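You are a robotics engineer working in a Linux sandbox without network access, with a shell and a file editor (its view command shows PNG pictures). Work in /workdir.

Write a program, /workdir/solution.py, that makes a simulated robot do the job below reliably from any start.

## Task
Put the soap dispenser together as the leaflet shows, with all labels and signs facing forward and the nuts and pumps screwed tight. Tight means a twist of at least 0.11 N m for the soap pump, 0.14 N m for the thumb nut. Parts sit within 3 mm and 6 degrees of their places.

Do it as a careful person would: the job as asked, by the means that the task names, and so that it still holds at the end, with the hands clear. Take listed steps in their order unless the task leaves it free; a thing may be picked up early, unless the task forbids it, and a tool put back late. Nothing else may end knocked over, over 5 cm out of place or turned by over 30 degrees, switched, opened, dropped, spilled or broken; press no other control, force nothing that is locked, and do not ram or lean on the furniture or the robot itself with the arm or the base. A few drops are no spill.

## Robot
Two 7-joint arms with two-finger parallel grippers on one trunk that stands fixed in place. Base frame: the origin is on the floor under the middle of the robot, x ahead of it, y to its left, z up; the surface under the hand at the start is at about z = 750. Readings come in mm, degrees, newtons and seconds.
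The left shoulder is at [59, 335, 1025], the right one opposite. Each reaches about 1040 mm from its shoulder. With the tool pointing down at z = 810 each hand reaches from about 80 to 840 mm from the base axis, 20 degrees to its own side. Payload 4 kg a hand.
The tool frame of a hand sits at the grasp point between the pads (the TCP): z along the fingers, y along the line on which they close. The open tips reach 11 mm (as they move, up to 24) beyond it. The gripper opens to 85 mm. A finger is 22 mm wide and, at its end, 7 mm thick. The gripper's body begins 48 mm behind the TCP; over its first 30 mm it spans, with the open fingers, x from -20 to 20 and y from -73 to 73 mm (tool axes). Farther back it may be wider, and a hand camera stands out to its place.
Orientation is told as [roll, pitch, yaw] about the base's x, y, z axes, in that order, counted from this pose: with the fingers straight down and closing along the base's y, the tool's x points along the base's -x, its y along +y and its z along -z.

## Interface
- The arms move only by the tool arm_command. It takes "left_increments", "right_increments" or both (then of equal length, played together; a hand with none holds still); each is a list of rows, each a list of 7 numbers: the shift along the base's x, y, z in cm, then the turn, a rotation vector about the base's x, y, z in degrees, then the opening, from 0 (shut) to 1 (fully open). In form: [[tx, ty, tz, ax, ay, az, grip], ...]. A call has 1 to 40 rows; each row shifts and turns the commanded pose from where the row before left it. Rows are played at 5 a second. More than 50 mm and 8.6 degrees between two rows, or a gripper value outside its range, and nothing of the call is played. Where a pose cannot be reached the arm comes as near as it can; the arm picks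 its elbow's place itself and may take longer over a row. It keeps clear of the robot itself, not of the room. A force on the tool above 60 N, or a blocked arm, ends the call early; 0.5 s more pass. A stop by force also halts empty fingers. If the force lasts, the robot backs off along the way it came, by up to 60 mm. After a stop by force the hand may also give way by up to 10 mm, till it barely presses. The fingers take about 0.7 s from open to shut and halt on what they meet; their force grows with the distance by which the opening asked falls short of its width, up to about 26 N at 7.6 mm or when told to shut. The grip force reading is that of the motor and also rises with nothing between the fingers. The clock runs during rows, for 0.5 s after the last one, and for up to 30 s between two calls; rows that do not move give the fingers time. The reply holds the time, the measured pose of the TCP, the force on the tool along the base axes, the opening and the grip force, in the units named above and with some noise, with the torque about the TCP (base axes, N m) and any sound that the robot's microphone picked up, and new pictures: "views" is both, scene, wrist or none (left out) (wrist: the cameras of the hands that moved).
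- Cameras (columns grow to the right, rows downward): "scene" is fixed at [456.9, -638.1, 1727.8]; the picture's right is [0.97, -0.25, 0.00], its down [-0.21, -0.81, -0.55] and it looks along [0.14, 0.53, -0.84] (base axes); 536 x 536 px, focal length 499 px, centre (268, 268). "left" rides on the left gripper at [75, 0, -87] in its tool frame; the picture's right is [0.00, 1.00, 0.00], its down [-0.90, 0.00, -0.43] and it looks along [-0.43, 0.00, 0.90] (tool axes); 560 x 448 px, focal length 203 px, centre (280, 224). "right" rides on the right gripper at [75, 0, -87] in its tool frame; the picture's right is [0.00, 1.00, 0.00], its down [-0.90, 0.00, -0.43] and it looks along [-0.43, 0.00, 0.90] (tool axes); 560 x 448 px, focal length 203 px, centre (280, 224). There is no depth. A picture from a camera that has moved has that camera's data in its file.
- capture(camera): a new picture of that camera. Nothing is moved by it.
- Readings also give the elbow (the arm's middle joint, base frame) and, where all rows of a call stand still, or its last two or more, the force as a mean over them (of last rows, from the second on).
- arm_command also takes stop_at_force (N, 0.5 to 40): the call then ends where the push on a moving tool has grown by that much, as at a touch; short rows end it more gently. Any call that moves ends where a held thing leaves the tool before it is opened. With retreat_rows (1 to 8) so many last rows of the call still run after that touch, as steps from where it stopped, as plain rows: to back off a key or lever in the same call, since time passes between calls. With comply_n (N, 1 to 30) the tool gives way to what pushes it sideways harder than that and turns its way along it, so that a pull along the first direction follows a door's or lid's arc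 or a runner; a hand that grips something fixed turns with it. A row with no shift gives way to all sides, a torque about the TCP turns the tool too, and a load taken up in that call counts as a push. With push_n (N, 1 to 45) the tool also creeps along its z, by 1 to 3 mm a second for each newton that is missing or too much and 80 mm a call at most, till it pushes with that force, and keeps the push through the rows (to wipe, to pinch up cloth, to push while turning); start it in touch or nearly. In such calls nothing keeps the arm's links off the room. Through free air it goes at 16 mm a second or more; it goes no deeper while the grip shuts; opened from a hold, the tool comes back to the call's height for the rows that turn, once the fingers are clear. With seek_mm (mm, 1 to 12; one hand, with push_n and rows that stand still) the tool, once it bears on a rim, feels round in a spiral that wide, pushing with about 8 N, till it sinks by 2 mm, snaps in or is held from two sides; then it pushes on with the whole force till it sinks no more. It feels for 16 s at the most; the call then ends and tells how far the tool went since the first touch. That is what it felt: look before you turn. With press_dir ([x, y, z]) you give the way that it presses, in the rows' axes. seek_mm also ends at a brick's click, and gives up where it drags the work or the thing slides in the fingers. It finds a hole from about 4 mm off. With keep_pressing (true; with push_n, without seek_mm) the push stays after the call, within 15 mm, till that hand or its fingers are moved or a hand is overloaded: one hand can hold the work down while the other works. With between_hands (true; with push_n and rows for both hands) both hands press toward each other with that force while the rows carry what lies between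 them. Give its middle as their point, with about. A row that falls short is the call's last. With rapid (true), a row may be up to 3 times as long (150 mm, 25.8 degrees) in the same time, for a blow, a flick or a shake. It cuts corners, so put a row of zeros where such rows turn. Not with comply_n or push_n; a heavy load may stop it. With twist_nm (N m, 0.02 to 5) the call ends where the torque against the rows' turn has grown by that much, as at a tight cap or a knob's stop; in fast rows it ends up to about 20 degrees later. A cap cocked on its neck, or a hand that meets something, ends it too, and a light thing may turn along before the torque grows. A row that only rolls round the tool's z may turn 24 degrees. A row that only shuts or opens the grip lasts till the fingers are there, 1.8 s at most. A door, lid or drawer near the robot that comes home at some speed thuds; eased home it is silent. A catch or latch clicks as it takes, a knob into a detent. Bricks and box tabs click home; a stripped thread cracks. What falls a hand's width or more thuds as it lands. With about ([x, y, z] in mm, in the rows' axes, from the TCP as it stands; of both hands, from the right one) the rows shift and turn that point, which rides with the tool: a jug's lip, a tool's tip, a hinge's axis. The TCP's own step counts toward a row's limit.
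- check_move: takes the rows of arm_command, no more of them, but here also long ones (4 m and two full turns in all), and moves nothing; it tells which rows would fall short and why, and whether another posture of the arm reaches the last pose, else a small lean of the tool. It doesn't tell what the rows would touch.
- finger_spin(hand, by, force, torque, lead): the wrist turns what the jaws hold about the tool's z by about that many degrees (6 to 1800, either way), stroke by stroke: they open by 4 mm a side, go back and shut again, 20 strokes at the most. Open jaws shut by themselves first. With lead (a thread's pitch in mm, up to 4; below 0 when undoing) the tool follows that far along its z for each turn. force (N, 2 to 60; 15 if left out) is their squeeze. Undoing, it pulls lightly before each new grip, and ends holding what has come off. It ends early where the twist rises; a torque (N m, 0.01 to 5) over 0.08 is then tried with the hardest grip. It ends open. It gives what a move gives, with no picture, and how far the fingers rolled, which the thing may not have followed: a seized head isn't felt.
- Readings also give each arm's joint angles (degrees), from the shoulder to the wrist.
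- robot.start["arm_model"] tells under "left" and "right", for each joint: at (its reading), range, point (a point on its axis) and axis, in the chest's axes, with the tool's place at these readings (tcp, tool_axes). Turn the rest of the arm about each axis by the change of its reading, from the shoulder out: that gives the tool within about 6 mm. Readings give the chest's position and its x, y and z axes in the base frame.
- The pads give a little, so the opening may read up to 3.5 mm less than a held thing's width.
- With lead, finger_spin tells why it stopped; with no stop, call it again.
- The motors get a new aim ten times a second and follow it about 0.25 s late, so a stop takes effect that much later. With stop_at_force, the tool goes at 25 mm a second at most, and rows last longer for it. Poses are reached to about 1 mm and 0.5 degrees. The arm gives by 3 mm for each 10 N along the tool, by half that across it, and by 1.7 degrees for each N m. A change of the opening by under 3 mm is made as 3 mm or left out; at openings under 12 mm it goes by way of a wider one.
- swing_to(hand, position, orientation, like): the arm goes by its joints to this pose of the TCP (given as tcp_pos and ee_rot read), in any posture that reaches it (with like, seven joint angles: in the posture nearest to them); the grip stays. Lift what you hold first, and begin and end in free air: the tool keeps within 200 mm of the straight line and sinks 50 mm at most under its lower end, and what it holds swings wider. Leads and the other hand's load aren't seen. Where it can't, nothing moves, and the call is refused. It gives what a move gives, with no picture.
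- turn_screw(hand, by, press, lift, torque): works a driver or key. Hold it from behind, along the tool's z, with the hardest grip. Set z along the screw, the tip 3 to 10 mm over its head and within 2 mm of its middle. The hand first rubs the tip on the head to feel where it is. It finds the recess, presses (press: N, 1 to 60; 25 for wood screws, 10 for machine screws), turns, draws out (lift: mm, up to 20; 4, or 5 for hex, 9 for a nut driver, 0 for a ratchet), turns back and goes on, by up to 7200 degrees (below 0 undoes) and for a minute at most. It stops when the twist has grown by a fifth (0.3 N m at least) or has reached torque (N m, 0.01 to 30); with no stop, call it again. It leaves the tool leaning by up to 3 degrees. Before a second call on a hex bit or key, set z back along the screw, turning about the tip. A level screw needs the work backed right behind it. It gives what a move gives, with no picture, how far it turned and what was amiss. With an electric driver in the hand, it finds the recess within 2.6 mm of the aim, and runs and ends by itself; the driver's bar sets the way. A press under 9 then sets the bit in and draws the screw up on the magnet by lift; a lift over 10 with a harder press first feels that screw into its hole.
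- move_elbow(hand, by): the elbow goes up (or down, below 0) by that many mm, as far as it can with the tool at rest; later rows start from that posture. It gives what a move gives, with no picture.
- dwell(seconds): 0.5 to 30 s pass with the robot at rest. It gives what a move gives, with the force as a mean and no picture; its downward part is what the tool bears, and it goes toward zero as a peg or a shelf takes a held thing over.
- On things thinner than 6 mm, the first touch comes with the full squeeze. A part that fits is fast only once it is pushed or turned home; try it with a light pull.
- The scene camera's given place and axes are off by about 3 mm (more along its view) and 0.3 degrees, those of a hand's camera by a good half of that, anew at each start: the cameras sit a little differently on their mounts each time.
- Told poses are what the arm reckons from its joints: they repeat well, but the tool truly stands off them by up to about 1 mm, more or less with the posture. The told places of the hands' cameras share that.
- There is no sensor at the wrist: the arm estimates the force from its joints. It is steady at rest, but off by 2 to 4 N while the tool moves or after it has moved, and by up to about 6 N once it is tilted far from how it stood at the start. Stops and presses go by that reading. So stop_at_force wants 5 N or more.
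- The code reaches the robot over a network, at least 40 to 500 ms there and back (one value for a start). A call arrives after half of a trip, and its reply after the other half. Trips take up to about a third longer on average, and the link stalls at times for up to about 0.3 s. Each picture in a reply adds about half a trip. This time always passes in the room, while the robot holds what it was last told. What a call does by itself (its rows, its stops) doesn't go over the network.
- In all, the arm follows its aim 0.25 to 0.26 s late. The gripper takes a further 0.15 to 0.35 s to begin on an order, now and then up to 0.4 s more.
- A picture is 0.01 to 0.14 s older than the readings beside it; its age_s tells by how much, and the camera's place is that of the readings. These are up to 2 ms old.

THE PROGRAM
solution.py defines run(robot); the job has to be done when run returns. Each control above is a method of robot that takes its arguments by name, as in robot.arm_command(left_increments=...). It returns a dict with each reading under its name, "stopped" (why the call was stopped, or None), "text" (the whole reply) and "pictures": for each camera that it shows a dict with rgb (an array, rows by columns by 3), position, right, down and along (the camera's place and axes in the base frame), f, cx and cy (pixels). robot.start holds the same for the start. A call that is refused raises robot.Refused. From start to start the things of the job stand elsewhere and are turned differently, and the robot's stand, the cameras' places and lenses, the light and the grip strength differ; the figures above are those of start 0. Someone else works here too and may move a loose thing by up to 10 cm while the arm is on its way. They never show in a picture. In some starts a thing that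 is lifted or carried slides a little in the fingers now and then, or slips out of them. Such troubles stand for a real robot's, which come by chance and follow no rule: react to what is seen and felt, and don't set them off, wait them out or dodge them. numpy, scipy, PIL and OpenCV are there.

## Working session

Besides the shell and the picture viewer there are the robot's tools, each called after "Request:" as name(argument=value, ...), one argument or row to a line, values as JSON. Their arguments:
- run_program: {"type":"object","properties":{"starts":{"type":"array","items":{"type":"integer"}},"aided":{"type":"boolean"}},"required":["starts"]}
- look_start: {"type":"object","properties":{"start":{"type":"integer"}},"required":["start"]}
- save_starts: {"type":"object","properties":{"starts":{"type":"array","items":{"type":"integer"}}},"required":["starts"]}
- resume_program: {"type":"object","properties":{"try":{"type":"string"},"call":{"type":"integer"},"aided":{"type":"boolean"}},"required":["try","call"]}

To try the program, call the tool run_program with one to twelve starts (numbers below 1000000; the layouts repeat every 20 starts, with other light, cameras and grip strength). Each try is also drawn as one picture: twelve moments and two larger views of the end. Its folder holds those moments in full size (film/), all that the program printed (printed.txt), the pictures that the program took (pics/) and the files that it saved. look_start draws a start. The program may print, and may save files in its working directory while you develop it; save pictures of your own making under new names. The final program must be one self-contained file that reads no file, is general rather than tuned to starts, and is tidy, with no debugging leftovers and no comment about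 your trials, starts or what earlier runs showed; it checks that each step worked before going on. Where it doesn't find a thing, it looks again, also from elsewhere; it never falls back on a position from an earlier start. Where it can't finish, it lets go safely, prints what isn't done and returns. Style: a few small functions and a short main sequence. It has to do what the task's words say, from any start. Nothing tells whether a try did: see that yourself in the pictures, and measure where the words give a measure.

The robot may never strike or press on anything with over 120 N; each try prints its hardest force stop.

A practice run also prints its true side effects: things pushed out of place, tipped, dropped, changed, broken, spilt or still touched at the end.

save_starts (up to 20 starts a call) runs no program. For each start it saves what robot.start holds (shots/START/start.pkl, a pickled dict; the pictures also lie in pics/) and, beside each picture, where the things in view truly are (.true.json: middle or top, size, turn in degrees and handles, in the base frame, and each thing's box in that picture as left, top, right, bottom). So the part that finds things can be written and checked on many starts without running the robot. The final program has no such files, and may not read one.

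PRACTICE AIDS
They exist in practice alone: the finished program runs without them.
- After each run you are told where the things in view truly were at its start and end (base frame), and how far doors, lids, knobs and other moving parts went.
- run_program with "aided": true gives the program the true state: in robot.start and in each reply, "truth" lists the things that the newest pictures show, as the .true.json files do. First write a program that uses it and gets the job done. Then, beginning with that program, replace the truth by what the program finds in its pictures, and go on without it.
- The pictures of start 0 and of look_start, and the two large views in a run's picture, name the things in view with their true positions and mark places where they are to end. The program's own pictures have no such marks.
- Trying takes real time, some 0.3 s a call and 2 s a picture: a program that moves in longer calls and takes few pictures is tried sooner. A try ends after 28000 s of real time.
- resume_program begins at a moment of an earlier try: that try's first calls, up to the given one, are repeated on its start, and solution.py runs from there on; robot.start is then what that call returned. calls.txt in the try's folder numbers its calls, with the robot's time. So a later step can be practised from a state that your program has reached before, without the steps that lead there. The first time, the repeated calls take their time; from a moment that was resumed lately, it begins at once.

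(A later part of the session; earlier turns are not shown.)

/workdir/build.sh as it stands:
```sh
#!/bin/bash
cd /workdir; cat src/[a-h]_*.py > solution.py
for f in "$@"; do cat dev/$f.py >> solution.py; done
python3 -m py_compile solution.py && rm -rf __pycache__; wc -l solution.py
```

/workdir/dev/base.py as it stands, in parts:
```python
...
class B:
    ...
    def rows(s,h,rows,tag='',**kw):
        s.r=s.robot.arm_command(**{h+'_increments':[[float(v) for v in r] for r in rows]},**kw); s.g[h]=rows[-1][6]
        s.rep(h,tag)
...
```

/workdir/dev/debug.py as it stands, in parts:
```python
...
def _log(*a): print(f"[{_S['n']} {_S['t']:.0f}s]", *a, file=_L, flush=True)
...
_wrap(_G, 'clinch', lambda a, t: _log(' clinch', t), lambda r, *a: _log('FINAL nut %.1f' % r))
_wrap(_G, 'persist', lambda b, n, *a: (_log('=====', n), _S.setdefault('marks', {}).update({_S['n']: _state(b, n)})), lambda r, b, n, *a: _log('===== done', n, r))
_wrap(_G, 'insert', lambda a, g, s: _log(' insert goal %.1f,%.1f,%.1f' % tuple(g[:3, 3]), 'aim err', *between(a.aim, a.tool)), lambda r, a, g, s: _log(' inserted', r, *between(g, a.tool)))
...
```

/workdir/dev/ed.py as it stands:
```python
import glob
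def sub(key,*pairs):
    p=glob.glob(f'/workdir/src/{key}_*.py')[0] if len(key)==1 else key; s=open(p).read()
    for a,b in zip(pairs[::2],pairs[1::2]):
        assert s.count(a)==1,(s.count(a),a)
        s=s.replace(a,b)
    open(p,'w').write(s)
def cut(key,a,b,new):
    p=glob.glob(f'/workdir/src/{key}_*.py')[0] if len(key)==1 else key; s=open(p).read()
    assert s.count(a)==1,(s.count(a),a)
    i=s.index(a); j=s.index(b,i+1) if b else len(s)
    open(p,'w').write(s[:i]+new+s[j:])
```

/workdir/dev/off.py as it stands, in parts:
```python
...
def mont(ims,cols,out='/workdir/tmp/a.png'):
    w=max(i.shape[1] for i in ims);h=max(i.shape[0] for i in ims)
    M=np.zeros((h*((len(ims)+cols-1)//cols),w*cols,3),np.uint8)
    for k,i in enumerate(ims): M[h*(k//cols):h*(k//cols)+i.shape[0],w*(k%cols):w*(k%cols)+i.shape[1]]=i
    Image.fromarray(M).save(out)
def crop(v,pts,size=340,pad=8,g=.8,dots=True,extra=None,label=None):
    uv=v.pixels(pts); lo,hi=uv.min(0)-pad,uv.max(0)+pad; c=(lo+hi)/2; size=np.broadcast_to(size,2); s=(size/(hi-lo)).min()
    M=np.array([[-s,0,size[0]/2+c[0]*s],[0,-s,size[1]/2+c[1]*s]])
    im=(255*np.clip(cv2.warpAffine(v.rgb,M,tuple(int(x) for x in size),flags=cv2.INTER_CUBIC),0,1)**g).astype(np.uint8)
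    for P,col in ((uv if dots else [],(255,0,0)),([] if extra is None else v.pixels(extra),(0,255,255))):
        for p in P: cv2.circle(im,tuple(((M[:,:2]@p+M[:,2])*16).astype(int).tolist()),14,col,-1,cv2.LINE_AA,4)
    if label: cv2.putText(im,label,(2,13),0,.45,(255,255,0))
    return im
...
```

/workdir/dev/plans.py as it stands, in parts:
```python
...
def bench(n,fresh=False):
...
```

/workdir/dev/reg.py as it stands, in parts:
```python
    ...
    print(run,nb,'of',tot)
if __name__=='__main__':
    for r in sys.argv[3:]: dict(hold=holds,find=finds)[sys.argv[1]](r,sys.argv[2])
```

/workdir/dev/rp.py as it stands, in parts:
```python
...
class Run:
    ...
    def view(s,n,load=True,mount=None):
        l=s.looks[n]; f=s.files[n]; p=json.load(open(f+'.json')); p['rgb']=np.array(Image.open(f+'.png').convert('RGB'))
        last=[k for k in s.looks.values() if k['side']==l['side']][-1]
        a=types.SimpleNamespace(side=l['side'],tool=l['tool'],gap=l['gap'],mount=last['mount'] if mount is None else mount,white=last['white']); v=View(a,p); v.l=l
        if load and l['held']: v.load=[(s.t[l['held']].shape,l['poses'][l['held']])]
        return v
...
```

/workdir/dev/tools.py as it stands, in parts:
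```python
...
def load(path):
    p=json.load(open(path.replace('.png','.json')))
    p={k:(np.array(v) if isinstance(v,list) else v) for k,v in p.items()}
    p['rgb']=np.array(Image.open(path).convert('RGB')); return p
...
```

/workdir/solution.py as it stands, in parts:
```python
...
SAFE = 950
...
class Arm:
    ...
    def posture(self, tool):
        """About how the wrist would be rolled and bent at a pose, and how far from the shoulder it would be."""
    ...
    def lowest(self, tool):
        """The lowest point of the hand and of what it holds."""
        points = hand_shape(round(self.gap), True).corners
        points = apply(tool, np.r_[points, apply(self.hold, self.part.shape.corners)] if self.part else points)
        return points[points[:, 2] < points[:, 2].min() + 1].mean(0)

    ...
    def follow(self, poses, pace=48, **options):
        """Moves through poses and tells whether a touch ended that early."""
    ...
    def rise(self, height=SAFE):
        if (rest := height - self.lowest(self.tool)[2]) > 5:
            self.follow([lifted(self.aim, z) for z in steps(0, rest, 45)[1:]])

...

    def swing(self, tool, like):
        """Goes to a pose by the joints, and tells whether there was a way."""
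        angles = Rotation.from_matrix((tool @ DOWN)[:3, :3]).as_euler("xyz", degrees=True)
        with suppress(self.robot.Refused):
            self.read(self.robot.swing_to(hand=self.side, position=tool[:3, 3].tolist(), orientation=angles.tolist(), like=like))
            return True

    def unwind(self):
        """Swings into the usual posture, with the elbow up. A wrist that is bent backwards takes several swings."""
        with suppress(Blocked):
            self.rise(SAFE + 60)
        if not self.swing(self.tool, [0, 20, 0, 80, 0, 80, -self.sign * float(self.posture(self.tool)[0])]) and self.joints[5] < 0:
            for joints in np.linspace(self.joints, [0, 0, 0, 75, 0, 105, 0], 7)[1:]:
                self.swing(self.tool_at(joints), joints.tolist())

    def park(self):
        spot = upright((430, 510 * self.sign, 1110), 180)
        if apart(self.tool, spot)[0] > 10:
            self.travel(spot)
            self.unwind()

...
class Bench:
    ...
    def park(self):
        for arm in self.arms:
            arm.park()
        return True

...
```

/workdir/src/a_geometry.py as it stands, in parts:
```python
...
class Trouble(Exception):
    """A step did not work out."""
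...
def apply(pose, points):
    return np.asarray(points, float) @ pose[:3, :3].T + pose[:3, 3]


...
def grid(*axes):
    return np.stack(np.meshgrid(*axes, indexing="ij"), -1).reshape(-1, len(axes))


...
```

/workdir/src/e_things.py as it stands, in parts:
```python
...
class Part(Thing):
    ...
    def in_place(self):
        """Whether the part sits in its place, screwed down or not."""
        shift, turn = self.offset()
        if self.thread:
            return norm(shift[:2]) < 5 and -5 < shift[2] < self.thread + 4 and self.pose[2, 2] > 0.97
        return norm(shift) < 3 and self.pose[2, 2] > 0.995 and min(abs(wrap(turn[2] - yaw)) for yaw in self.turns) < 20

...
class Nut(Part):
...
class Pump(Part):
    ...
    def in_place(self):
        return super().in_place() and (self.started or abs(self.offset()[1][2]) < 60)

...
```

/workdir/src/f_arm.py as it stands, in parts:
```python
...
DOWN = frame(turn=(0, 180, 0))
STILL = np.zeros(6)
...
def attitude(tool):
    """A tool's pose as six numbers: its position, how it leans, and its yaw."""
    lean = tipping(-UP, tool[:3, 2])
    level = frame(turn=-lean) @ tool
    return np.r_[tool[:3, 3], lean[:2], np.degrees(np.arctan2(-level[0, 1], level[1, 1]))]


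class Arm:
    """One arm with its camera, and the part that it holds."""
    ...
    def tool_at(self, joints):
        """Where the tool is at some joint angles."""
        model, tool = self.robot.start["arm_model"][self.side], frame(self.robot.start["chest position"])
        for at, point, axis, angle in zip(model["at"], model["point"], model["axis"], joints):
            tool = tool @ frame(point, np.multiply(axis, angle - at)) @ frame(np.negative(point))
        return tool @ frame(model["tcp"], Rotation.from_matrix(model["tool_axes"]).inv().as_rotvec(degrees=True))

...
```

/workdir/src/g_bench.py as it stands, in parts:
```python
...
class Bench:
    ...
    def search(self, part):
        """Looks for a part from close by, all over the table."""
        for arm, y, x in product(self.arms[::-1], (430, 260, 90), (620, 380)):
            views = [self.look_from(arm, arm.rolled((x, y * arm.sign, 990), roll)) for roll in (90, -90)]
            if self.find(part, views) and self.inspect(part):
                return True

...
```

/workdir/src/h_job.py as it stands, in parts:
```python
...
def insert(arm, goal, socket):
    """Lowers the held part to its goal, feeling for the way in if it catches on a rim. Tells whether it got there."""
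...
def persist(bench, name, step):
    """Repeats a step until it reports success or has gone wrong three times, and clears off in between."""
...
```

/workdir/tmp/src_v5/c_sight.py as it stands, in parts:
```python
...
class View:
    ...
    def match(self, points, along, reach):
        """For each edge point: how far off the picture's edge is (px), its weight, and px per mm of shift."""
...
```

Request:
resume_program(
  try="043_start64",
  call=894,
)

```text
start 64: the program ran to its end; ended at 2383 s after 7 calls; force stops 0; side effects: soap sign2 is still touched; picture: runs/045_start64/film.png
truly, at the start (base frame, mm): dispenser stand middle [430.0, 54.0, 817.0], turned -112.0 degrees; shampoo refill middle [560.0, 166.0, 779.0], turned -177.0 degrees; shampoo sign middle [430.0, 370.0, 772.0], turned -90.0 degrees; conditioner refill middle [545.0, 448.0, 825.0], turned -95.0 degrees; conditioner sign middle [430.0, 298.0, 772.0], turned -90.0 degrees; body wash refill middle [565.0, 370.0, 825.0], turned -87.0 degrees; body wash sign middle [430.0, 442.0, 772.0], turned -90.0 degrees; lock plate middle [634.0, 59.0, 774.0], turned -90.0 degrees; soap pump middle [459.0, -161.0, 842.0], turned -90.0 degrees; soap pump middle [458.0, -231.0, 842.0], turned -90.0 degrees; soap pump middle [457.0, -301.0, 842.0], turned -90.0 degrees; thumb nut middle [456.0, -370.0, 757.0], turned 76.0 degrees; thumb nut middle [408.0, -369.0, 757.0], turned 0.0 degrees; refill board middle [505.0, 370.0, 758.0], turned -90.0 degrees; pump board middle [426.0, -231.0, 809.0], turned -90.0 degrees; plate rest middle [634.0, 59.0, 760.0], turned -90.0 degrees
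truly, at the end (base frame, mm): dispenser stand middle [430.0, 54.0, 817.0], turned -113.0 degrees; shampoo refill middle [470.0, 113.0, 829.0], turned -114.0 degrees; shampoo sign middle [423.0, 133.0, 776.0], turned -113.0 degrees; conditioner refill middle [443.0, 49.0, 829.0], turned -114.0 degrees; body wash refill middle [417.0, -16.0, 829.0], turned -114.0 degrees; body wash sign middle [709.0, 377.0, 1239.0], turned -118.0 degrees; lock plate middle [444.0, 48.0, 872.0], turned -113.0 degrees; soap pump middle [409.0, -13.0, 855.0], turned -112.0 degrees; soap pump middle [463.0, 116.0, 855.0], turned -113.0 degrees; soap pump middle [436.0, 52.0, 855.0], turned -113.0 degrees; thumb nut middle [395.0, -67.0, 883.0], turned -94.0 degrees; thumb nut middle [491.0, 164.0, 883.0], turned 148.0 degrees; pump board middle [426.0, -231.0, 809.0], turned -90.0 degrees
True
[-103.8, 28.6, -107.4, 114.8, -145.4, -52.9, -15.8] [ 423.  443. 1043.   -0.  -24.   -0.] (np.float64(0.4636001432297799), np.float64(0.059395672270236496))
None [   0.   20.    0.   80.    0.   80. -158.] [-104.   29. -107.  115. -145.  -53.  -16.] [ 423.  443. 1043.   -0.  -24.   -0.] [ 422.  443. 1020.] 52.0
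True [ -86.   24.  -90.  108. -121.  -27.  -13.] [ -86.   24.  -90.  108. -121.  -27.  -13.] [ 596.  467. 1134.    7.  -52.  -22.] [ 600.  443. 1102.] 52.0
True [-69.  19. -72. 102. -97.  -0. -11.] [-69.  19. -71. 102. -95.   0. -13.] [ 690.  379. 1245.   -9.  -73.  -60.] [ 640.  357. 1184.] 52.0
None [-52.  14. -54.  95. -73.  26.  -8.] [-69.  19. -71. 102. -95.   0. -13.] [ 690.  379. 1245.   -9.  -73.  -60.] [ 640.  357. 1184.] 52.0
None [-35.  10. -36.  88. -48.  52.  -5.] [-69.  19. -71. 102. -95.   0. -13.] [ 690.  379. 1245.   -9.  -73.  -60.] [ 640.  357. 1184.] 52.0
None [-17.   5. -18.  82. -24.  79.  -3.] [-69.  19. -71. 102. -95.   0. -13.] [ 690.  379. 1245.   -9.  -73.  -60.] [ 640.  357. 1184.] 52.0
None [  0.   0.   0.  75.   0. 105.   0.] [-69.  19. -71. 102. -95.   0. -13.] [ 690.  379. 1245.   -9.  -73.  -60.] [ 640.  357. 1184.] 52.0
```

```bash
cd /workdir && cat > tmp/f6.py <<'E'
import sys; sys.path.insert(0,'/workdir/dev')
from rp import *
import rp
np.set_printoptions(precision=0, suppress=True)
a=Arm(types.SimpleNamespace(start=rp._start),'left')
j0=[-103.8, 28.6, -107.4, 114.8, -145.4, -52.9, -15.8]
for j in np.linspace(j0,[0,0,0,75,0,105,0],13): 
    T=a.tool_at(j); print(j,attitude(T),Rotation.from_matrix((T @ DOWN)[:3, :3]).as_euler("xyz", degrees=True))
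print()
for j in np.linspace(j0,[-5,5,0,110,0,45,-158],13): 
    T=a.tool_at(j); print(j,attitude(T))
E
python3 tmp/f6.py; grep -h "REFUSED" runs/0[34]*/debug.txt | cut -d' ' -f3- | sort | uniq -c
```

```text
[-104.   29. -107.  115. -145.  -53.  -16.] [ 423.  442. 1042.   -0.  -24.   -0.] [ -0. -24.  -0.]
[ -95.   26.  -98.  111. -133.  -40.  -14.] [ 516.  468. 1080.    6.  -38.   -9.] [ 13. -36. -13.]
[ -86.   24.  -90.  108. -121.  -27.  -13.] [ 596.  467. 1134.    7.  -52.  -22.] [ 32. -43. -35.]
[ -78.   21.  -81.  105. -109.  -13.  -12.] [ 656.  436. 1193.    3.  -64.  -39.] [ 54. -43. -61.]
[-69.  19. -72. 102. -97.  -0. -11.] [ 690.  378. 1245.   -9.  -73.  -61.] [ 69. -34. -85.]
[-61.  17. -63.  98. -85.  13.  -9.] [ 697.  306. 1278.  -24.  -73.  -86.] [  76.  -22. -103.]
[-52.  14. -54.  95. -73.  26.  -8.] [ 679.  235. 1287.  -38.  -65. -112.] [  76.   -9. -118.]
[-43.  12. -45.  92. -61.  39.  -7.] [ 641.  181. 1273.  -46.  -52. -135.] [  69.    3. -133.]
[-35.  10. -36.  88. -48.  52.  -5.] [ 591.  156. 1245.  -45.  -37. -154.] [  58.   11. -148.]
[-26.   7. -27.  85. -36.  66.  -4.] [ 537.  165. 1216.  -37.  -25. -167.] [  43.   15. -162.]
[-17.   5. -18.  82. -24.  79.  -3.] [ 481.  204. 1197.  -26.  -15. -176.] [  27.   13. -173.]
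[ -9.   2.  -9.  78. -12.  92.  -1.] [ 425.  263. 1197.  -13.   -7.  180.] [  13.    7. -179.]
[  0.   0.   0.  75.   0. 105.   0.] [ 364.  329. 1217.   -0.   -0. -180.] [   0.    0. -180.]

[-104.   29. -107.  115. -145.  -53.  -16.] [ 423.  442. 1042.   -0.  -24.   -0.]
[ -96.   27.  -98.  114. -133.  -45.  -28.] [ 478.  473. 1045.    7.  -31.    4.]
[ -87.   25.  -90.  114. -121.  -37.  -40.] [ 530.  488. 1058.   12.  -38.    6.]
[ -79.   23.  -81.  114. -109.  -28.  -51.] [ 577.  484. 1075.   13.  -46.    5.]
[-71.  21. -72. 113. -97. -20. -63.] [ 615.  462. 1092.   11.  -53.    2.]
[-63.  19. -63. 113. -85. -12. -75.] [ 641.  426. 1103.    5.  -57.   -3.]
[-54.  17. -54. 112. -73.  -4. -87.] [ 652.  384. 1105.   -2.  -59.   -9.]
[-46.  15. -45. 112. -61.   4. -99.] [ 648.  343. 1098.   -9.  -56.  -15.]
[ -38.   13.  -36.  112.  -48.   12. -111.] [ 631.  312. 1081.  -14.  -50.  -20.]
[ -30.   11.  -27.  111.  -36.   21. -122.] [ 602.  297. 1060.  -15.  -43.  -22.]
[ -21.    9.  -18.  111.  -24.   29. -134.] [ 566.  301. 1039.  -12.  -35.  -23.]
[ -13.    7.   -9.  110.  -12.   37. -146.] [ 527.  325. 1024.   -6.  -27.  -21.]
[  -5.    5.    0.  110.    0.   45. -158.] [ 486.  366. 1020.    2.  -20.  -17.]
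      3 REFUSED swing_to it found no way there; nothing moved
```

```bash
cd /workdir && cat > tmp/ed2.py <<'E'
import sys; sys.path.insert(0,'/workdir/dev')
from ed import *
cut('f','    def swing(self','    def park(self):','''    def unwind(self):
        """Swings into the usual posture, with the elbow up. A wrist that is bent backwards is first led through straight."""
        with suppress(Blocked):
            self.rise(SAFE + 60)
        if self.joints[5] < -10:
            with suppress(Blocked):
                self.follow(map(self.tool_at, np.linspace(self.joints, [0, 10, 0, 80, 0, 90, 0], 30)), 30)
        angles = Rotation.from_matrix((self.tool @ DOWN)[:3, :3]).as_euler("xyz", degrees=True)
        like = [0, 20, 0, 80, 0, 80, -self.sign * float(self.posture(self.tool)[0])]
        with suppress(self.robot.Refused):
            self.read(self.robot.swing_to(hand=self.side, position=self.tool[:3, 3].tolist(), orientation=angles.tolist(), like=like))

''')
E
python3 tmp/ed2.py && ./build.sh && cat >> solution.py <<'E'

def run(robot):
    arm = Arm(robot, "left")
    np.set_printoptions(precision=0, suppress=True)
    read = arm.read
    def logged(reply):
        r = read(reply); print(r, np.array(arm.joints), attitude(arm.tool), arm.lowest(arm.tool), arm.gap, reply['time']); return r
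    arm.read = logged; arm.opening = 0
    play = arm.play
    arm.play = lambda rows, **k: any([play(rows[i:i + 8], **k) for i in range(0, len(rows), 8)]) and None
    arm.unwind()
E
```

```text
1302 solution.py
```

Request:
resume_program(
  try="043_start64",
  call=894,
)

```text
start 64: the program ran to its end; ended at 2393 s after 7 calls; force stops 0; side effects: soap sign2 is still touched; picture: runs/046_start64/film.png
truly, at the start (base frame, mm): dispenser stand middle [430.0, 54.0, 817.0], turned -112.0 degrees; shampoo refill middle [560.0, 166.0, 779.0], turned -177.0 degrees; shampoo sign middle [430.0, 370.0, 772.0], turned -90.0 degrees; conditioner refill middle [545.0, 448.0, 825.0], turned -95.0 degrees; conditioner sign middle [430.0, 298.0, 772.0], turned -90.0 degrees; body wash refill middle [565.0, 370.0, 825.0], turned -87.0 degrees; body wash sign middle [430.0, 442.0, 772.0], turned -90.0 degrees; lock plate middle [634.0, 59.0, 774.0], turned -90.0 degrees; soap pump middle [459.0, -161.0, 842.0], turned -90.0 degrees; soap pump middle [458.0, -231.0, 842.0], turned -90.0 degrees; soap pump middle [457.0, -301.0, 842.0], turned -90.0 degrees; thumb nut middle [456.0, -370.0, 757.0], turned 76.0 degrees; thumb nut middle [408.0, -369.0, 757.0], turned 0.0 degrees; refill board middle [505.0, 370.0, 758.0], turned -90.0 degrees; pump board middle [426.0, -231.0, 809.0], turned -90.0 degrees; plate rest middle [634.0, 59.0, 760.0], turned -90.0 degrees
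truly, at the end (base frame, mm): dispenser stand middle [430.0, 54.0, 817.0], turned -113.0 degrees; shampoo refill middle [470.0, 113.0, 829.0], turned -114.0 degrees; shampoo sign middle [423.0, 133.0, 776.0], turned -113.0 degrees; conditioner refill middle [443.0, 49.0, 829.0], turned -114.0 degrees; conditioner sign middle [396.0, 68.0, 776.0], turned -112.0 degrees; body wash refill middle [417.0, -16.0, 829.0], turned -114.0 degrees; body wash sign middle [448.0, 329.0, 1109.0], turned 90.0 degrees; lock plate middle [444.0, 48.0, 872.0], turned -113.0 degrees; soap pump middle [409.0, -13.0, 855.0], turned -112.0 degrees; soap pump middle [463.0, 116.0, 855.0], turned -113.0 degrees; soap pump middle [436.0, 52.0, 855.0], turned -113.0 degrees; thumb nut middle [395.0, -67.0, 883.0], turned -94.0 degrees; thumb nut middle [491.0, 164.0, 883.0], turned 148.0 degrees; refill board middle [505.0, 370.0, 758.0], turned -90.0 degrees; pump board middle [426.0, -231.0, 809.0], turned -90.0 degrees
None [ -92.   25.  -94.  111. -130.  -34.  -13.] [ 545.  475. 1090.    7.  -42.  -13.] [ 547.  448. 1061.] 52.0 2379.8
None [ -77.   23.  -79.  106. -108.  -15.  -12.] [ 651.  448. 1165.    3.  -61.  -38.] [ 598.  403. 1122.] 52.0 2382.1
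None [-54.  20. -56.  98. -75.  16.  -8.] [ 704.  296. 1233.  -28.  -67.  -97.] [ 659.  314. 1167.] 52.0 2384.5
None [-37.  17. -43.  88. -28.  53.  -9.] [ 589.  193. 1149.  -36.  -26. -160.] [ 581.  206. 1111.] 52.0 2386.8
None [-28.  14. -36.  80.   3.  85.  -8.] [ 468.  303. 1121.   -6.   -3. -179.] [ 458.  333. 1097.] 52.0 2389.1
None [-27.  13. -36.  79.   7.  91.  -8.] [ 448.  329. 1130.   -0.    0. -180.] [ 447.  329. 1109.] 52.0 2390.3
None [-2. 10. -2. 80.  0. 90. -0.] [ 448.  329. 1130.   -0.    0. -180.] [ 448.  329. 1109.] 52.0 2393.1
```

```bash
cd /workdir && cat > dev/drop.py <<'E'

# ================================================================ DROP EXPERIMENT
_D = dict(done=set(), left=None, rng=None)
_play = Arm.play
def _dropping(arm, rows, **options):
    _D['rng'] = rng = _D['rng'] or np.random.default_rng(int(abs(arm.robot.start['left_tcp_pos'][0] * 10)) + _SEED)
    part = arm.part
    if part and part.name not in _D['done'] and arm.lowest(arm.tool)[2] > 900 and len(rows) > 4:
        if rng.random() > _RATE[type(part).__name__]: _D['done'].add(part.name)
        elif rng.random() < 0.8 or options:
            _D['done'].add(part.name)
            _play(arm, rows[:rng.integers(1, min(len(rows), 12 if options else 40))], **options)
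            _log('DROP', part.name, _p(part.pose))
            part.pose, arm.part = None, None
            arm.opening = min(arm.gap + 8, 85); _play(arm, [STILL] * 6); arm.opening = 0
            raise Trouble('it slipped out of the fingers')
    return _play(arm, rows, **options)
Arm.play = _dropping
_SEED, _RATE = 0, dict(Bottle=0.15, Plate=0.3, Nut=0.4, Pump=0.8, Sign=1)
Nut.finished = Pump.finished = lambda p: p.in_place()
def assemble(bench):
    return [part for part in bench.parts if not persist(bench, part.name, partial(advance, bench, part))]
E
./build.sh debug drop
```

```text
1405 solution.py
```

Request:
run_program(
  starts=[1,2,3,4,5,7],
  aided=true,
)

```text
start 1: the program ran to its end; ended at 2481 s after 847 calls; force stops 0; side effects: none; picture: runs/047_start1/film.png
truly, at the start (base frame, mm): dispenser stand middle [470.0, -117.0, 817.0], turned 92.0 degrees; shampoo refill middle [533.0, 130.0, 825.0], turned -83.0 degrees; shampoo sign middle [427.0, 207.0, 772.0], turned -89.0 degrees; conditioner refill middle [541.0, 287.0, 825.0], turned -94.0 degrees; conditioner sign middle [428.0, 135.0, 772.0], turned -89.0 degrees; body wash refill middle [562.0, 209.0, 825.0], turned -86.0 degrees; body wash sign middle [426.0, 279.0, 772.0], turned -89.0 degrees; lock plate middle [600.0, -83.0, 774.0], turned -83.0 degrees; soap pump middle [543.0, -345.0, 842.0], turned -99.0 degrees; soap pump middle [533.0, -414.0, 842.0], turned -99.0 degrees; soap pump middle [522.0, -483.0, 842.0], turned -99.0 degrees; thumb nut middle [417.0, -482.0, 765.0], turned 130.0 degrees; pump board middle [501.0, -409.0, 809.0], turned -99.0 degrees; refill board middle [502.0, 208.0, 758.0], turned -89.0 degrees; plate rest middle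 [600.0, -83.0, 760.0], turned -83.0 degrees; dispenser leaflet middle [808.0, -133.0, 883.0], turned -95.0 degrees
truly, at the end (base frame, mm): dispenser stand middle [470.0, -117.0, 817.0], turned 92.0 degrees; shampoo refill middle [458.0, -187.0, 829.0], turned 92.0 degrees; shampoo sign middle [436.0, 79.0, 757.0], turned -148.0 degrees; conditioner refill middle [455.0, -118.0, 829.0], turned 92.0 degrees; conditioner sign middle [484.0, 45.0, 759.0], turned -87.0 degrees; body wash refill middle [452.0, -48.0, 829.0], turned 92.0 degrees; body wash sign middle [504.0, -45.0, 776.0], turned 92.0 degrees; lock plate middle [455.0, -117.0, 872.0], turned -88.0 degrees; soap pump middle [463.0, -117.0, 861.0], turned 91.0 degrees; soap pump middle [466.0, -187.0, 861.0], turned 91.0 degrees; soap pump middle [460.0, -48.0, 861.0], turned 91.0 degrees; thumb nut middle [451.0, 8.0, 889.0], turned -119.0 degrees; thumb nut middle [452.0, -399.0, 769.0], turned 40.0 degrees; pump board middle [501.0, -409.0, 809.0], turned -99.0 degrees
shampoo refill: it slipped out of the fingers
left thumb nut: it slipped out of the fingers
left thumb nut: the fingers met something
left thumb nut: the left thumb nut is not where it was
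shampoo sign: it slipped out of the fingers
shampoo sign: there is no room to take it
shampoo sign: there is no room to take it
conditioner sign: it slipped out of the fingers
conditioner sign: it is nowhere to be seen
conditioner sign: it is nowhere to be seen
body wash sign: it slipped out of the fingers
body wash sign: something is in the way
Not done: left thumb nut, shampoo sign, conditioner sign

start 2: the program ran to its end; ended at 3350 s after 1064 calls; force stops 0; side effects: soap pump1 on the floor; soap pump2 is still touched; picture: runs/047_start2/film.png
truly, at the start (base frame, mm): dispenser stand middle [407.0, -11.0, 817.0], turned -103.0 degrees; shampoo refill middle [484.0, 214.0, 825.0], turned 97.0 degrees; shampoo sign middle [380.0, 320.0, 772.0], turned -90.0 degrees; conditioner refill middle [495.0, 398.0, 825.0], turned -95.0 degrees; conditioner sign middle [380.0, 248.0, 772.0], turned -90.0 degrees; body wash refill middle [632.0, 275.0, 774.0], turned -18.0 degrees; body wash sign middle [380.0, 392.0, 772.0], turned -90.0 degrees; lock plate middle [549.0, -4.0, 774.0], turned -96.0 degrees; soap pump middle [509.0, -251.0, 842.0], turned -92.0 degrees; soap pump middle [506.0, -321.0, 842.0], turned -92.0 degrees; soap pump middle [504.0, -391.0, 842.0], turned -92.0 degrees; thumb nut middle [305.0, -388.0, 757.0], turned -42.0 degrees; thumb nut middle [565.0, -267.0, 765.0], turned -155.0 degrees; refill board middle [455.0, 320.0, 758.0], turned -90.0 degrees; pump board middle [474.0, -320.0, 809.0], turned -92.0 degrees; plate rest middle [549.0, -4.0, 760.0], turned -96.0 degrees
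truly, at the end (base frame, mm): dispenser stand middle [407.0, -11.0, 817.0], turned -102.0 degrees; shampoo refill middle [437.0, 54.0, 829.0], turned -103.0 degrees; shampoo sign middle [383.0, 308.0, 768.0], turned 11.0 degrees; conditioner refill middle [421.0, -14.0, 829.0], turned -104.0 degrees; conditioner sign middle [383.0, 45.0, 783.0], turned 79.0 degrees; body wash refill middle [407.0, -82.0, 829.0], turned -103.0 degrees; body wash sign middle [356.0, -71.0, 776.0], turned -103.0 degrees; lock plate middle [422.0, -14.0, 872.0], turned -102.0 degrees; soap pump middle [429.0, 56.0, 861.0], turned -105.0 degrees; soap pump middle [174.0, -334.0, 761.0], turned -90.0 degrees; thumb nut middle [394.0, -136.0, 889.0], turned -107.0 degrees; pump board middle [474.0, -320.0, 809.0], turned -92.0 degrees; refill board middle [455.0, 320.0, 758.0], turned -90.0 degrees
right thumb nut: it slipped out of the fingers
conditioner pump: it slipped out of the fingers
conditioner pump: it is nowhere to be seen
conditioner pump: it is nowhere to be seen
body wash pump: it slipped out of the fingers
body wash pump: it is nowhere to be seen
body wash pump: it is nowhere to be seen
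shampoo sign: it slipped out of the fingers
shampoo sign: there is no room to take it
shampoo sign: there is no room to take it
conditioner sign: it slipped out of the fingers
conditioner sign: it is nowhere to be seen
conditioner sign: it is nowhere to be seen
body wash sign: it slipped out of the fingers
Not done: conditioner pump, body wash pump, shampoo sign, conditioner sign

start 3: the program ran to its end; ended at 2156 s after 699 calls; force stops 0; side effects: none; picture: runs/047_start3/film.png
truly, at the start (base frame, mm): dispenser stand middle [377.0, -69.0, 817.0], turned -123.0 degrees; shampoo refill middle [435.0, 199.0, 825.0], turned 74.0 degrees; shampoo sign middle [380.0, 220.0, 772.0], turned -90.0 degrees; conditioner refill middle [495.0, 298.0, 825.0], turned -95.0 degrees; conditioner sign middle [380.0, 148.0, 772.0], turned -90.0 degrees; body wash refill middle [515.0, 220.0, 825.0], turned -87.0 degrees; body wash sign middle [380.0, 292.0, 772.0], turned -90.0 degrees; lock plate middle [565.0, -89.0, 774.0], turned -87.0 degrees; soap pump middle [508.0, -306.0, 842.0], turned -96.0 degrees; soap pump middle [501.0, -375.0, 842.0], turned -96.0 degrees; soap pump middle [495.0, -445.0, 842.0], turned -96.0 degrees; thumb nut middle [369.0, -470.0, 765.0], turned -142.0 degrees; thumb nut middle [346.0, -393.0, 757.0], turned -119.0 degrees; pump board middle [470.0, -372.0, 809.0], turned -96.0 degrees; refill board middle [455.0, 220.0, 758.0], turned -90.0 degrees; dispenser leaflet middle [755.0, -184.0, 883.0], turned -98.0 degrees
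truly, at the end (base frame, mm): dispenser stand middle [377.0, -69.0, 817.0], turned -123.0 degrees; shampoo refill middle [428.0, -18.0, 829.0], turned -124.0 degrees; shampoo sign middle [385.0, 10.0, 776.0], turned -123.0 degrees; conditioner refill middle [390.0, -77.0, 829.0], turned -123.0 degrees; conditioner sign middle [346.0, -50.0, 776.0], turned -124.0 degrees; body wash refill middle [350.0, -136.0, 829.0], turned -123.0 degrees; body wash sign middle [309.0, -108.0, 776.0], turned -123.0 degrees; lock plate middle [389.0, -77.0, 872.0], turned -124.0 degrees; soap pump middle [525.0, 18.0, 766.0], turned -18.0 degrees; soap pump middle [397.0, -144.0, 888.0], turned -137.0 degrees; soap pump middle [385.0, -271.0, 771.0], turned -135.0 degrees; thumb nut middle [458.0, 28.0, 889.0], turned -158.0 degrees; thumb nut middle [321.0, -182.0, 889.0], turned -62.0 degrees; pump board middle [470.0, -372.0, 809.0], turned -96.0 degrees
left thumb nut: it slipped out of the fingers
shampoo pump: it slipped out of the fingers
shampoo pump: there is no room to take it
shampoo pump: there is no room to take it
conditioner pump: it slipped out of the fingers
conditioner pump: it is nowhere to be seen
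conditioner pump: it is nowhere to be seen
body wash pump: it slipped out of the fingers
body wash pump: there is no room to take it
body wash pump: there is no room to take it
shampoo sign: it slipped out of the fingers
conditioner sign: it slipped out of the fingers
body wash sign: it slipped out of the fingers
Not done: shampoo pump, conditioner pump, body wash pump

start 4: the program ran to its end; ended at 2800 s after 875 calls; force stops 0; side effects: none; picture: runs/047_start4/film.png
truly, at the start (base frame, mm): dispenser stand middle [430.0, 54.0, 817.0], turned -112.0 degrees; shampoo refill middle [560.0, 166.0, 779.0], turned -177.0 degrees; shampoo sign middle [430.0, 370.0, 772.0], turned -90.0 degrees; conditioner refill middle [545.0, 448.0, 825.0], turned -95.0 degrees; conditioner sign middle [430.0, 298.0, 772.0], turned -90.0 degrees; body wash refill middle [565.0, 370.0, 825.0], turned -87.0 degrees; body wash sign middle [430.0, 442.0, 772.0], turned -90.0 degrees; lock plate middle [634.0, 59.0, 774.0], turned -90.0 degrees; soap pump middle [459.0, -161.0, 842.0], turned -90.0 degrees; soap pump middle [458.0, -231.0, 842.0], turned -90.0 degrees; soap pump middle [457.0, -301.0, 842.0], turned -90.0 degrees; thumb nut middle [456.0, -370.0, 757.0], turned 76.0 degrees; thumb nut middle [408.0, -369.0, 757.0], turned 0.0 degrees; refill board middle [505.0, 370.0, 758.0], turned -90.0 degrees; pump board middle [426.0, -231.0, 809.0], turned -90.0 degrees; plate rest middle [634.0, 59.0, 760.0], turned -90.0 degrees
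truly, at the end (base frame, mm): dispenser stand middle [430.0, 54.0, 817.0], turned -112.0 degrees; shampoo refill middle [471.0, 114.0, 829.0], turned -112.0 degrees; shampoo sign middle [498.0, 380.0, 760.0], turned -109.0 degrees; conditioner refill middle [444.0, 48.0, 829.0], turned -112.0 degrees; conditioner sign middle [445.0, 301.0, 765.0], turned 90.0 degrees; body wash refill middle [418.0, -17.0, 829.0], turned -112.0 degrees; body wash sign middle [430.0, 442.0, 772.0], turned 90.0 degrees; lock plate middle [445.0, 49.0, 872.0], turned -112.0 degrees; soap pump middle [360.0, -99.0, 822.0], turned 122.0 degrees; soap pump middle [409.0, -9.0, 871.0], turned -115.0 degrees; soap pump middle [464.0, 117.0, 861.0], turned -113.0 degrees; thumb nut middle [407.0, -53.0, 883.0], turned 75.0 degrees; refill board middle [505.0, 370.0, 758.0], turned -90.0 degrees; pump board middle [426.0, -231.0, 809.0], turned -91.0 degrees
right thumb nut: the right thumb nut is not where it was
conditioner pump: it slipped out of the fingers
conditioner pump: there is no room to take it
conditioner pump: there is no room to take it
body wash pump: it slipped out of the fingers
body wash pump: there is no room to take it
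body wash pump: it is nowhere to be seen
shampoo sign: it slipped out of the fingers
shampoo sign: there is no room to take it
shampoo sign: there is no room to take it
conditioner sign: it slipped out of the fingers
conditioner sign: there is no room to take it
conditioner sign: there is no room to take it
body wash sign: it slipped out of the fingers
body wash sign: there is no room to take it
body wash sign: there is no room to take it
Not done: conditioner pump, body wash pump, shampoo sign, conditioner sign, body wash sign

start 5: the program ran to its end; ended at 3782 s after 1221 calls; force stops 0; side effects: none; picture: runs/047_start5/film.png
truly, at the start (base frame, mm): dispenser stand middle [449.0, -37.0, 817.0], turned -81.0 degrees; shampoo refill middle [474.0, 162.0, 825.0], turned 81.0 degrees; shampoo sign middle [430.0, 270.0, 772.0], turned -90.0 degrees; conditioner refill middle [545.0, 348.0, 825.0], turned -95.0 degrees; conditioner sign middle [430.0, 198.0, 772.0], turned -90.0 degrees; body wash refill middle [565.0, 270.0, 825.0], turned -87.0 degrees; body wash sign middle [430.0, 342.0, 772.0], turned -90.0 degrees; lock plate middle [616.0, -18.0, 774.0], turned -80.0 degrees; soap pump middle [526.0, -306.0, 842.0], turned -82.0 degrees; soap pump middle [536.0, -375.0, 842.0], turned -82.0 degrees; soap pump middle [546.0, -445.0, 842.0], turned -82.0 degrees; thumb nut middle [440.0, -473.0, 765.0], turned 37.0 degrees; thumb nut middle [500.0, -238.0, 757.0], turned -119.0 degrees; refill board middle [505.0, 270.0, 758.0], turned -90.0 degrees; pump board middle [504.0, -380.0, 809.0], turned -82.0 degrees; plate rest middle [616.0, -18.0, 760.0], turned -80.0 degrees
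truly, at the end (base frame, mm): dispenser stand middle [449.0, -37.0, 817.0], turned -81.0 degrees; shampoo refill middle [453.0, 34.0, 829.0], turned -80.0 degrees; shampoo sign middle [384.0, 266.0, 776.0], turned -138.0 degrees; conditioner refill middle [464.0, -35.0, 829.0], turned -81.0 degrees; conditioner sign middle [419.0, 126.0, 759.0], turned -116.0 degrees; body wash refill middle [475.0, -104.0, 829.0], turned -81.0 degrees; body wash sign middle [425.0, -112.0, 776.0], turned -81.0 degrees; lock plate middle [371.0, -48.0, 754.0], turned -81.0 degrees; soap pump middle [512.0, -296.0, 771.0], turned 10.0 degrees; soap pump middle [456.0, -36.0, 861.0], turned -82.0 degrees; soap pump middle [467.0, -105.0, 861.0], turned -79.0 degrees; thumb nut middle [462.0, -302.0, 765.0], turned 85.0 degrees; thumb nut middle [449.0, -147.0, 773.0], turned -173.0 degrees; pump board middle [504.0, -380.0, 809.0], turned -82.0 degrees; refill board middle [505.0, 270.0, 758.0], turned -90.0 degrees
lock plate: it slipped out of the fingers
lock plate: there is no room to take it
lock plate: there is no room to take it
left thumb nut: it slipped out of the fingers
left thumb nut: it is nowhere to be seen
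left thumb nut: it is nowhere to be seen
right thumb nut: it slipped out of the fingers
right thumb nut: it is nowhere to be seen
right thumb nut: it is nowhere to be seen
shampoo pump: it slipped out of the fingers
shampoo pump: there is no room to take it
shampoo pump: there is no room to take it
body wash pump: it slipped out of the fingers
shampoo sign: it slipped out of the fingers
shampoo sign: it is nowhere to be seen
shampoo sign: it is nowhere to be seen
conditioner sign: it slipped out of the fingers
conditioner sign: there is no room to take it
conditioner sign: there is no room to take it
body wash sign: it slipped out of the fingers
body wash sign: something is in the way
Not done: lock plate, left thumb nut, right thumb nut, shampoo pump, shampoo sign, conditioner sign

start 7: the program ran to its end; ended at 3629 s after 1217 calls; force stops 0; side effects: none; picture: runs/047_start7/film.png
truly, at the start (base frame, mm): dispenser stand middle [406.0, -63.0, 817.0], turned 96.0 degrees; shampoo refill middle [471.0, 170.0, 825.0], turned -169.0 degrees; shampoo sign middle [330.0, 270.0, 772.0], turned -90.0 degrees; conditioner refill middle [445.0, 348.0, 825.0], turned -95.0 degrees; conditioner sign middle [330.0, 198.0, 772.0], turned -90.0 degrees; body wash refill middle [465.0, 270.0, 825.0], turned -87.0 degrees; body wash sign middle [330.0, 342.0, 772.0], turned -90.0 degrees; lock plate middle [520.0, -45.0, 774.0], turned -90.0 degrees; soap pump middle [469.0, -295.0, 842.0], turned -80.0 degrees; soap pump middle [482.0, -364.0, 842.0], turned -80.0 degrees; soap pump middle [494.0, -433.0, 842.0], turned -80.0 degrees; thumb nut middle [404.0, -360.0, 765.0], turned 137.0 degrees; thumb nut middle [414.0, -470.0, 765.0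], turned 156.0 degrees; refill board middle [405.0, 270.0, 758.0], turned -90.0 degrees; pump board middle [450.0, -370.0, 809.0], turned -80.0 degrees; plate rest middle [520.0, -45.0, 760.0], turned -90.0 degrees
truly, at the end (base frame, mm): dispenser stand middle [406.0, -63.0, 817.0], turned 96.0 degrees; shampoo refill middle [398.0, -133.0, 829.0], turned 96.0 degrees; shampoo sign middle [445.0, -52.0, 781.0], turned -87.0 degrees; conditioner refill middle [391.0, -64.0, 829.0], turned 96.0 degrees; conditioner sign middle [437.0, 215.0, 760.0], turned 90.0 degrees; body wash refill middle [384.0, 6.0, 829.0], turned 96.0 degrees; body wash sign middle [331.0, 198.0, 772.0], turned 90.0 degrees; lock plate middle [324.0, -70.0, 754.0], turned -84.0 degrees; soap pump middle [406.0, -133.0, 861.0], turned 95.0 degrees; soap pump middle [393.0, -56.0, 861.0], turned 164.0 degrees; soap pump middle [447.0, -233.0, 822.0], turned 7.0 degrees; thumb nut middle [404.0, -189.0, 889.0], turned 84.0 degrees; thumb nut middle [379.0, 60.0, 889.0], turned -107.0 degrees; pump board middle [450.0, -370.0, 809.0], turned -80.0 degrees; refill board middle [405.0, 271.0, 758.0], turned -90.0 degrees
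lock plate: it slipped out of the fingers
lock plate: there is no room to take it
lock plate: there is no room to take it
left thumb nut: it slipped out of the fingers
conditioner pump: it slipped out of the fingers
conditioner pump: it does not go in
conditioner pump: it does not go in
body wash pump: it slipped out of the fingers
body wash pump: it is nowhere to be seen
body wash pump: it is nowhere to be seen
shampoo sign: it slipped out of the fingers
shampoo sign: it is nowhere to be seen
shampoo sign: it is nowhere to be seen
conditioner sign: it slipped out of the fingers
conditioner sign: the arm fell short
conditioner sign: the arm fell short
body wash sign: it slipped out of the fingers
body wash sign: there is no room to take it
body wash sign: there is no room to take it
Not done: lock plate, conditioner pump, body wash pump, shampoo sign, conditioner sign, body wash sign
```

```bash
cd /workdir; python3 - <<'E'
import pickle
d=pickle.load(open('runs/047_start4/looks.pkl','rb'))
print([u for u in d['looks'][-1]['truth'] if 'pump' in u['name'] or 'sign' in u['name']][:3])
E
cat > dev/drops.py <<'E'
"""drops.py filter runs...: where dropped things ended and the best picture of each"""
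import sys; sys.path.insert(0,'/workdir/dev')
from reg import *
def cases(runs,only=''):
    for run in runs:
        R=Run(run); L=open(R.dir+'/debug.txt').read().split('\n')
        for i,l in enumerate(L):
            m=re.match(r'\[(\d+) \d+s\] DROP (.*) (-?[\d.]+),(-?[\d.]+),(-?[\d.]+) y',l)
            if not m or not re.search(only,m[2]): continue
            n0,name=int(m[1]),m[2]; j=next(k for k in range(i,len(L)) if '===== done' in L[k]); n1=int(L[j][1:].split()[0]); ok=L[j].endswith('True')
            n2=next((int(x[1:].split()[0]) for x in L[i:j] if ' picked' in x),n1)
            key='soap pump' if 'pump' in name else 'thumb nut' if 'nut' in name else name
            before=[u for n,k in R.looks.items() if n0-400<n<n0 for u in k['truth'] if key in u['name']]
            N=[n for n in R.looks if n0<n<=n2]
            T=[(n,u) for n in N for u in R.looks[n]['truth'] if key in u['name'] and all(norm(np.subtract(u['centre'],w['centre']))>2 for w in before)]
            yield R,name,n0,N,T,ok,np.array([float(m[k]) for k in (3,4,5)])
if __name__=='__main__':
    ims=[]
    for R,name,n0,N,T,ok,at in cases(sys.argv[2:],sys.argv[1]):
        if not T: print(R.dir[-2:],n0,name,ok,'unseen'); continue
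        u=T[0][1]; c=np.array(u['centre'],float); print(R.dir[-2:],n0,name,ok,'from',at.round(),'to',c,'yaw',u['yaw'],'tilt',u['tilt'])
        if ok: continue
        def good(n):
            l=R.looks[n]; cam=l['tool']@l['mount']; p=apply(inv(cam),c); return norm(p)+1e3*(abs(p[0]/p[2])>1 or not -.9<p[1]/p[2]<.25 or p[2]<0)
        n=min([n for n,w in T if norm(w['centre']-c)<3],key=good); r=dict(p=75,e=150).get(name[-1],45)
        ims.append(crop(R.view(n),c+r*grid((-1,1),(-1,1),(-.5,.5)),(330,290),0,.8,False,None,'%s %d %s'%(R.dir[-2:],n,name)))
    if ims: mont(ims,4)
E
OMP_NUM_THREADS=1 python3 dev/drops.py 'pump|plate' 047_start{1,2,3,4,5,7}
```

```text
[{'name': 'shampoo sign', 'centre': [498.0, 380.0, 760.0], 'size': [52.0, 4.0, 28.0], 'yaw': -109.0, 'tilt': 90, 'foot_top_z': [758.0, 762.0]}, {'name': 'conditioner sign', 'centre': [445.0, 301.0, 765.0], 'size': [52.0, 4.0, 28.0], 'yaw': 90.0, 'tilt': 110, 'foot_top_z': [758.0, 771.0]}, {'name': 'body wash sign', 'centre': [430.0, 442.0, 772.0], 'size': [52.0, 4.0, 28.0], 'yaw': 90.0, 'tilt': 180, 'foot_top_z': [758.0, 786.0]}]
t2 397 conditioner pump False from [ 501. -350. 1048.] to [ 176. -334.  761.] yaw -92.0 tilt 81
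t2 559 body wash pump False from [ 497. -281. 1049.] to [ 294. -376.   13.] yaw -78.0 tilt 90
t3 281 shampoo pump False from [ 502. -266. 1049.] to [525.  18. 766.] yaw -18.0 tilt 91
t3 323 conditioner pump False from [ 419. -152. 1048.] to [ 397. -144.  888.] yaw -137.0 tilt 90
t3 485 body wash pump False from [ 390. -214. 1048.] to [ 385. -271.  771.] yaw -135.0 tilt 97
t4 312 conditioner pump False from [ 449.    7. 1048.] to [478. -15. 786.] yaw -121.0 tilt 105
t4 414 body wash pump False from [ 418.  -16. 1048.] to [409.  -9. 871.] yaw -115.0 tilt 14
t5 610 shampoo pump False from [ 504. -178. 1048.] to [ 512. -296.  771.] yaw 10.0 tilt 90
t5 688 body wash pump True from [ 514. -274. 1049.] to [ 310. -408.  763.] yaw 123.0 tilt 90
t7 184 lock plate False from [334. -70. 956.] to [324. -70. 754.] yaw -84.0 tilt 0
t7 346 conditioner pump False from [ 475. -322. 1048.] to [ 233. -451.  763.] yaw 127.0 tilt 90
t7 544 body wash pump False from [ 438. -192. 1048.] to [ 447. -233.  822.] yaw 7.0 tilt 180
```

View /workdir/tmp/a.png

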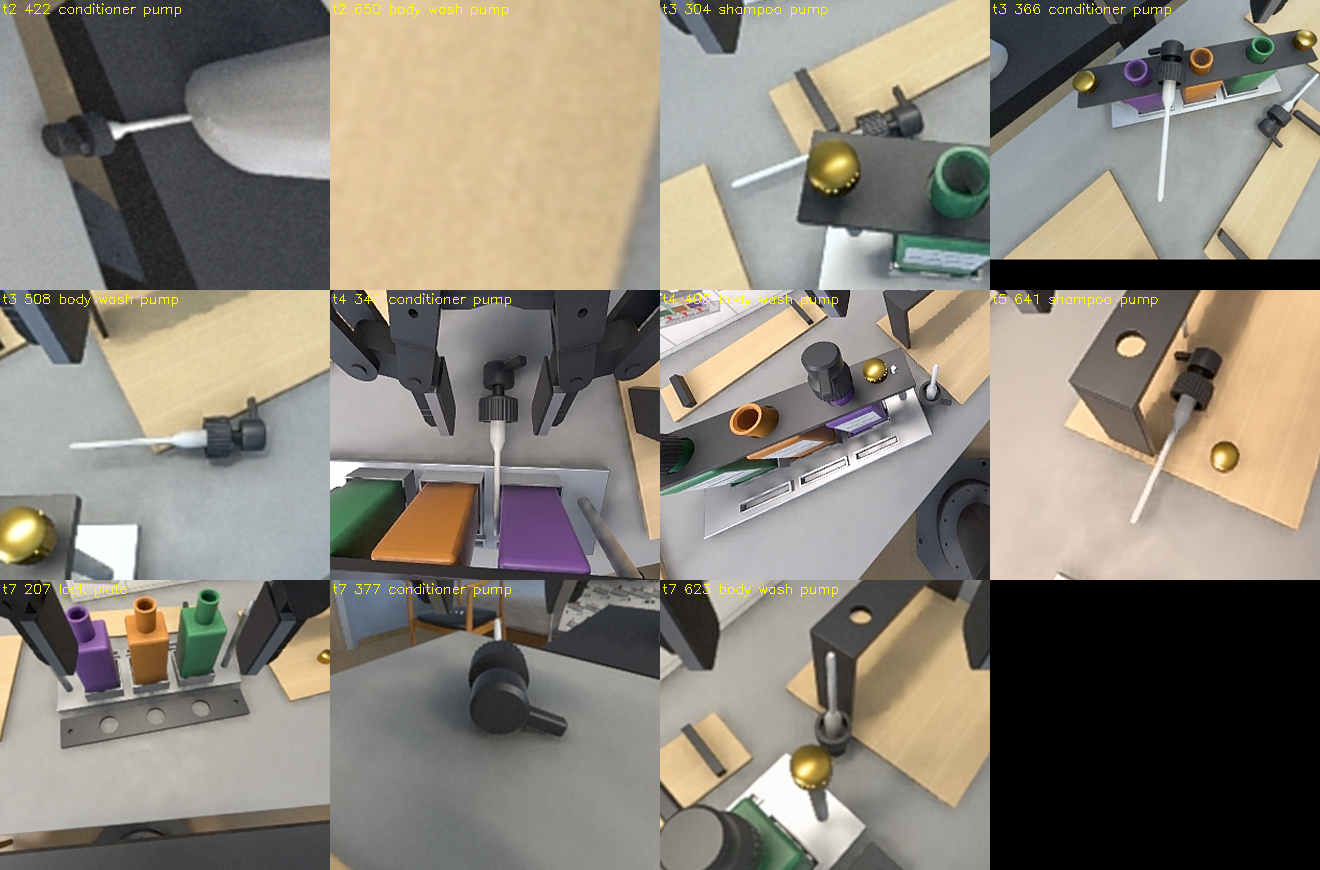

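```bash
cd /workdir && python3 - <<'E'
import glob,re,collections
picks=collections.Counter(); runs=0; sl=collections.Counter()
for f in sorted(glob.glob('runs/0[0-4]*/debug.txt')):
    if '047_' in f: continue
    L=open(f).read().split('\n'); last=None; n=0; ev=[]
    for l in L:
        m=re.match(r'\[(\d+) (\d+)s\] PLAN (.*) (left|right) grip',l)
        if m: last=(m[3],None); picks[m[3].split()[-1]]+=1; n+=1
        m=re.match(r'\[(\d+) (\d+)s\]  picked (.*) [lr] ',l)
        if m: last=(m[3],int(m[2]))
        if 'left the tool' in l and last:
            t=int(l.split()[1][:-2]); z=re.search(r'\[(-?[\d.]+), (-?[\d.]+), (-?[\d.]+)\]',l)
            ev.append('%s +%ss z%s'%(last[0].split()[-1],last[1] and t-last[1],z[3])); sl[last[0].split()[-1]]+=1
    h=sum('HOLD change' in l for l in L)
    runs+=n>=10
    if ev: print(f.split('/')[1],n,'picks',h,'slides',ev)
print(runs,picks,sl)
E
```

```text
021_start9 10 picks 2 slides ['nut +2s z989.6', 'nut +2s z983.2', 'nut +Nones z984.7']
034_start11 18 picks 11 slides ['plate +76s z933.2']
041_start13 13 picks 6 slides ['refill +Nones z922.0']
041_start6 18 picks 5 slides ['refill +5s z1051.8']
042_start13 13 picks 2 slides ['refill +5s z1084.9']
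042_start43 15 picks 0 slides ['refill +Nones z920.2', 'plate +1s z926.5']
043_start54 22 picks 2 slides ['nut +5s z977.3', 'sign +12s z952.7']
043_start70 16 picks 6 slides ['nut +1s z941.7']
33 Counter({'refill': 153, 'sign': 136, 'nut': 118, 'pump': 99, 'plate': 45}) Counter({'nut': 5, 'refill': 4, 'plate': 2, 'sign': 1})
```

```bash
cd /workdir && OMP_NUM_THREADS=1 python3 dev/drops.py 'sign' 047_start{1,2,3,4,5,7} | sed 's/from .* to/to/'
```

```text
t1 442 shampoo sign False to [436.  79. 757.] yaw -148.0 tilt 100
t1 498 conditioner sign False to [484.  45. 759.] yaw -87.0 tilt 90
t1 689 body wash sign True to [541. -59. 752.] yaw 76.0 tilt 90
t2 717 shampoo sign False to [383. 308. 768.] yaw 11.0 tilt 90
t2 829 conditioner sign False to [383.  45. 783.] yaw 79.0 tilt 164
t2 1004 body wash sign True to [380. 249. 772.] yaw -90.0 tilt 0
t3 540 shampoo sign True to [385.  10. 776.] yaw -123.0 tilt 0
t3 593 conditioner sign True to [346. -50. 776.] yaw -124.0 tilt 0
t3 639 body wash sign True to [377. 220. 772.] yaw -90.0 tilt 19
t4 546 shampoo sign False to [498. 380. 760.] yaw -109.0 tilt 90
t4 659 conditioner sign False to [445. 301. 765.] yaw 90.0 tilt 110
t4 770 body wash sign False to [339. 296. 752.] yaw -167.0 tilt 90
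t5 813 shampoo sign False to [384. 265. 776.] yaw -82.0 tilt 90
t5 989 conditioner sign False to [419. 126. 759.] yaw -116.0 tilt 98
t5 1101 body wash sign True to [433. 199. 772.] yaw 90.0 tilt 19
t7 716 shampoo sign False to [445. -52. 781.] yaw -87.0 tilt 164
t7 947 conditioner sign False to [436.  78. 764.] yaw 130.0 tilt 90
t7 1068 body wash sign False to [290. 257. 752.] yaw -88.0 tilt 90
```

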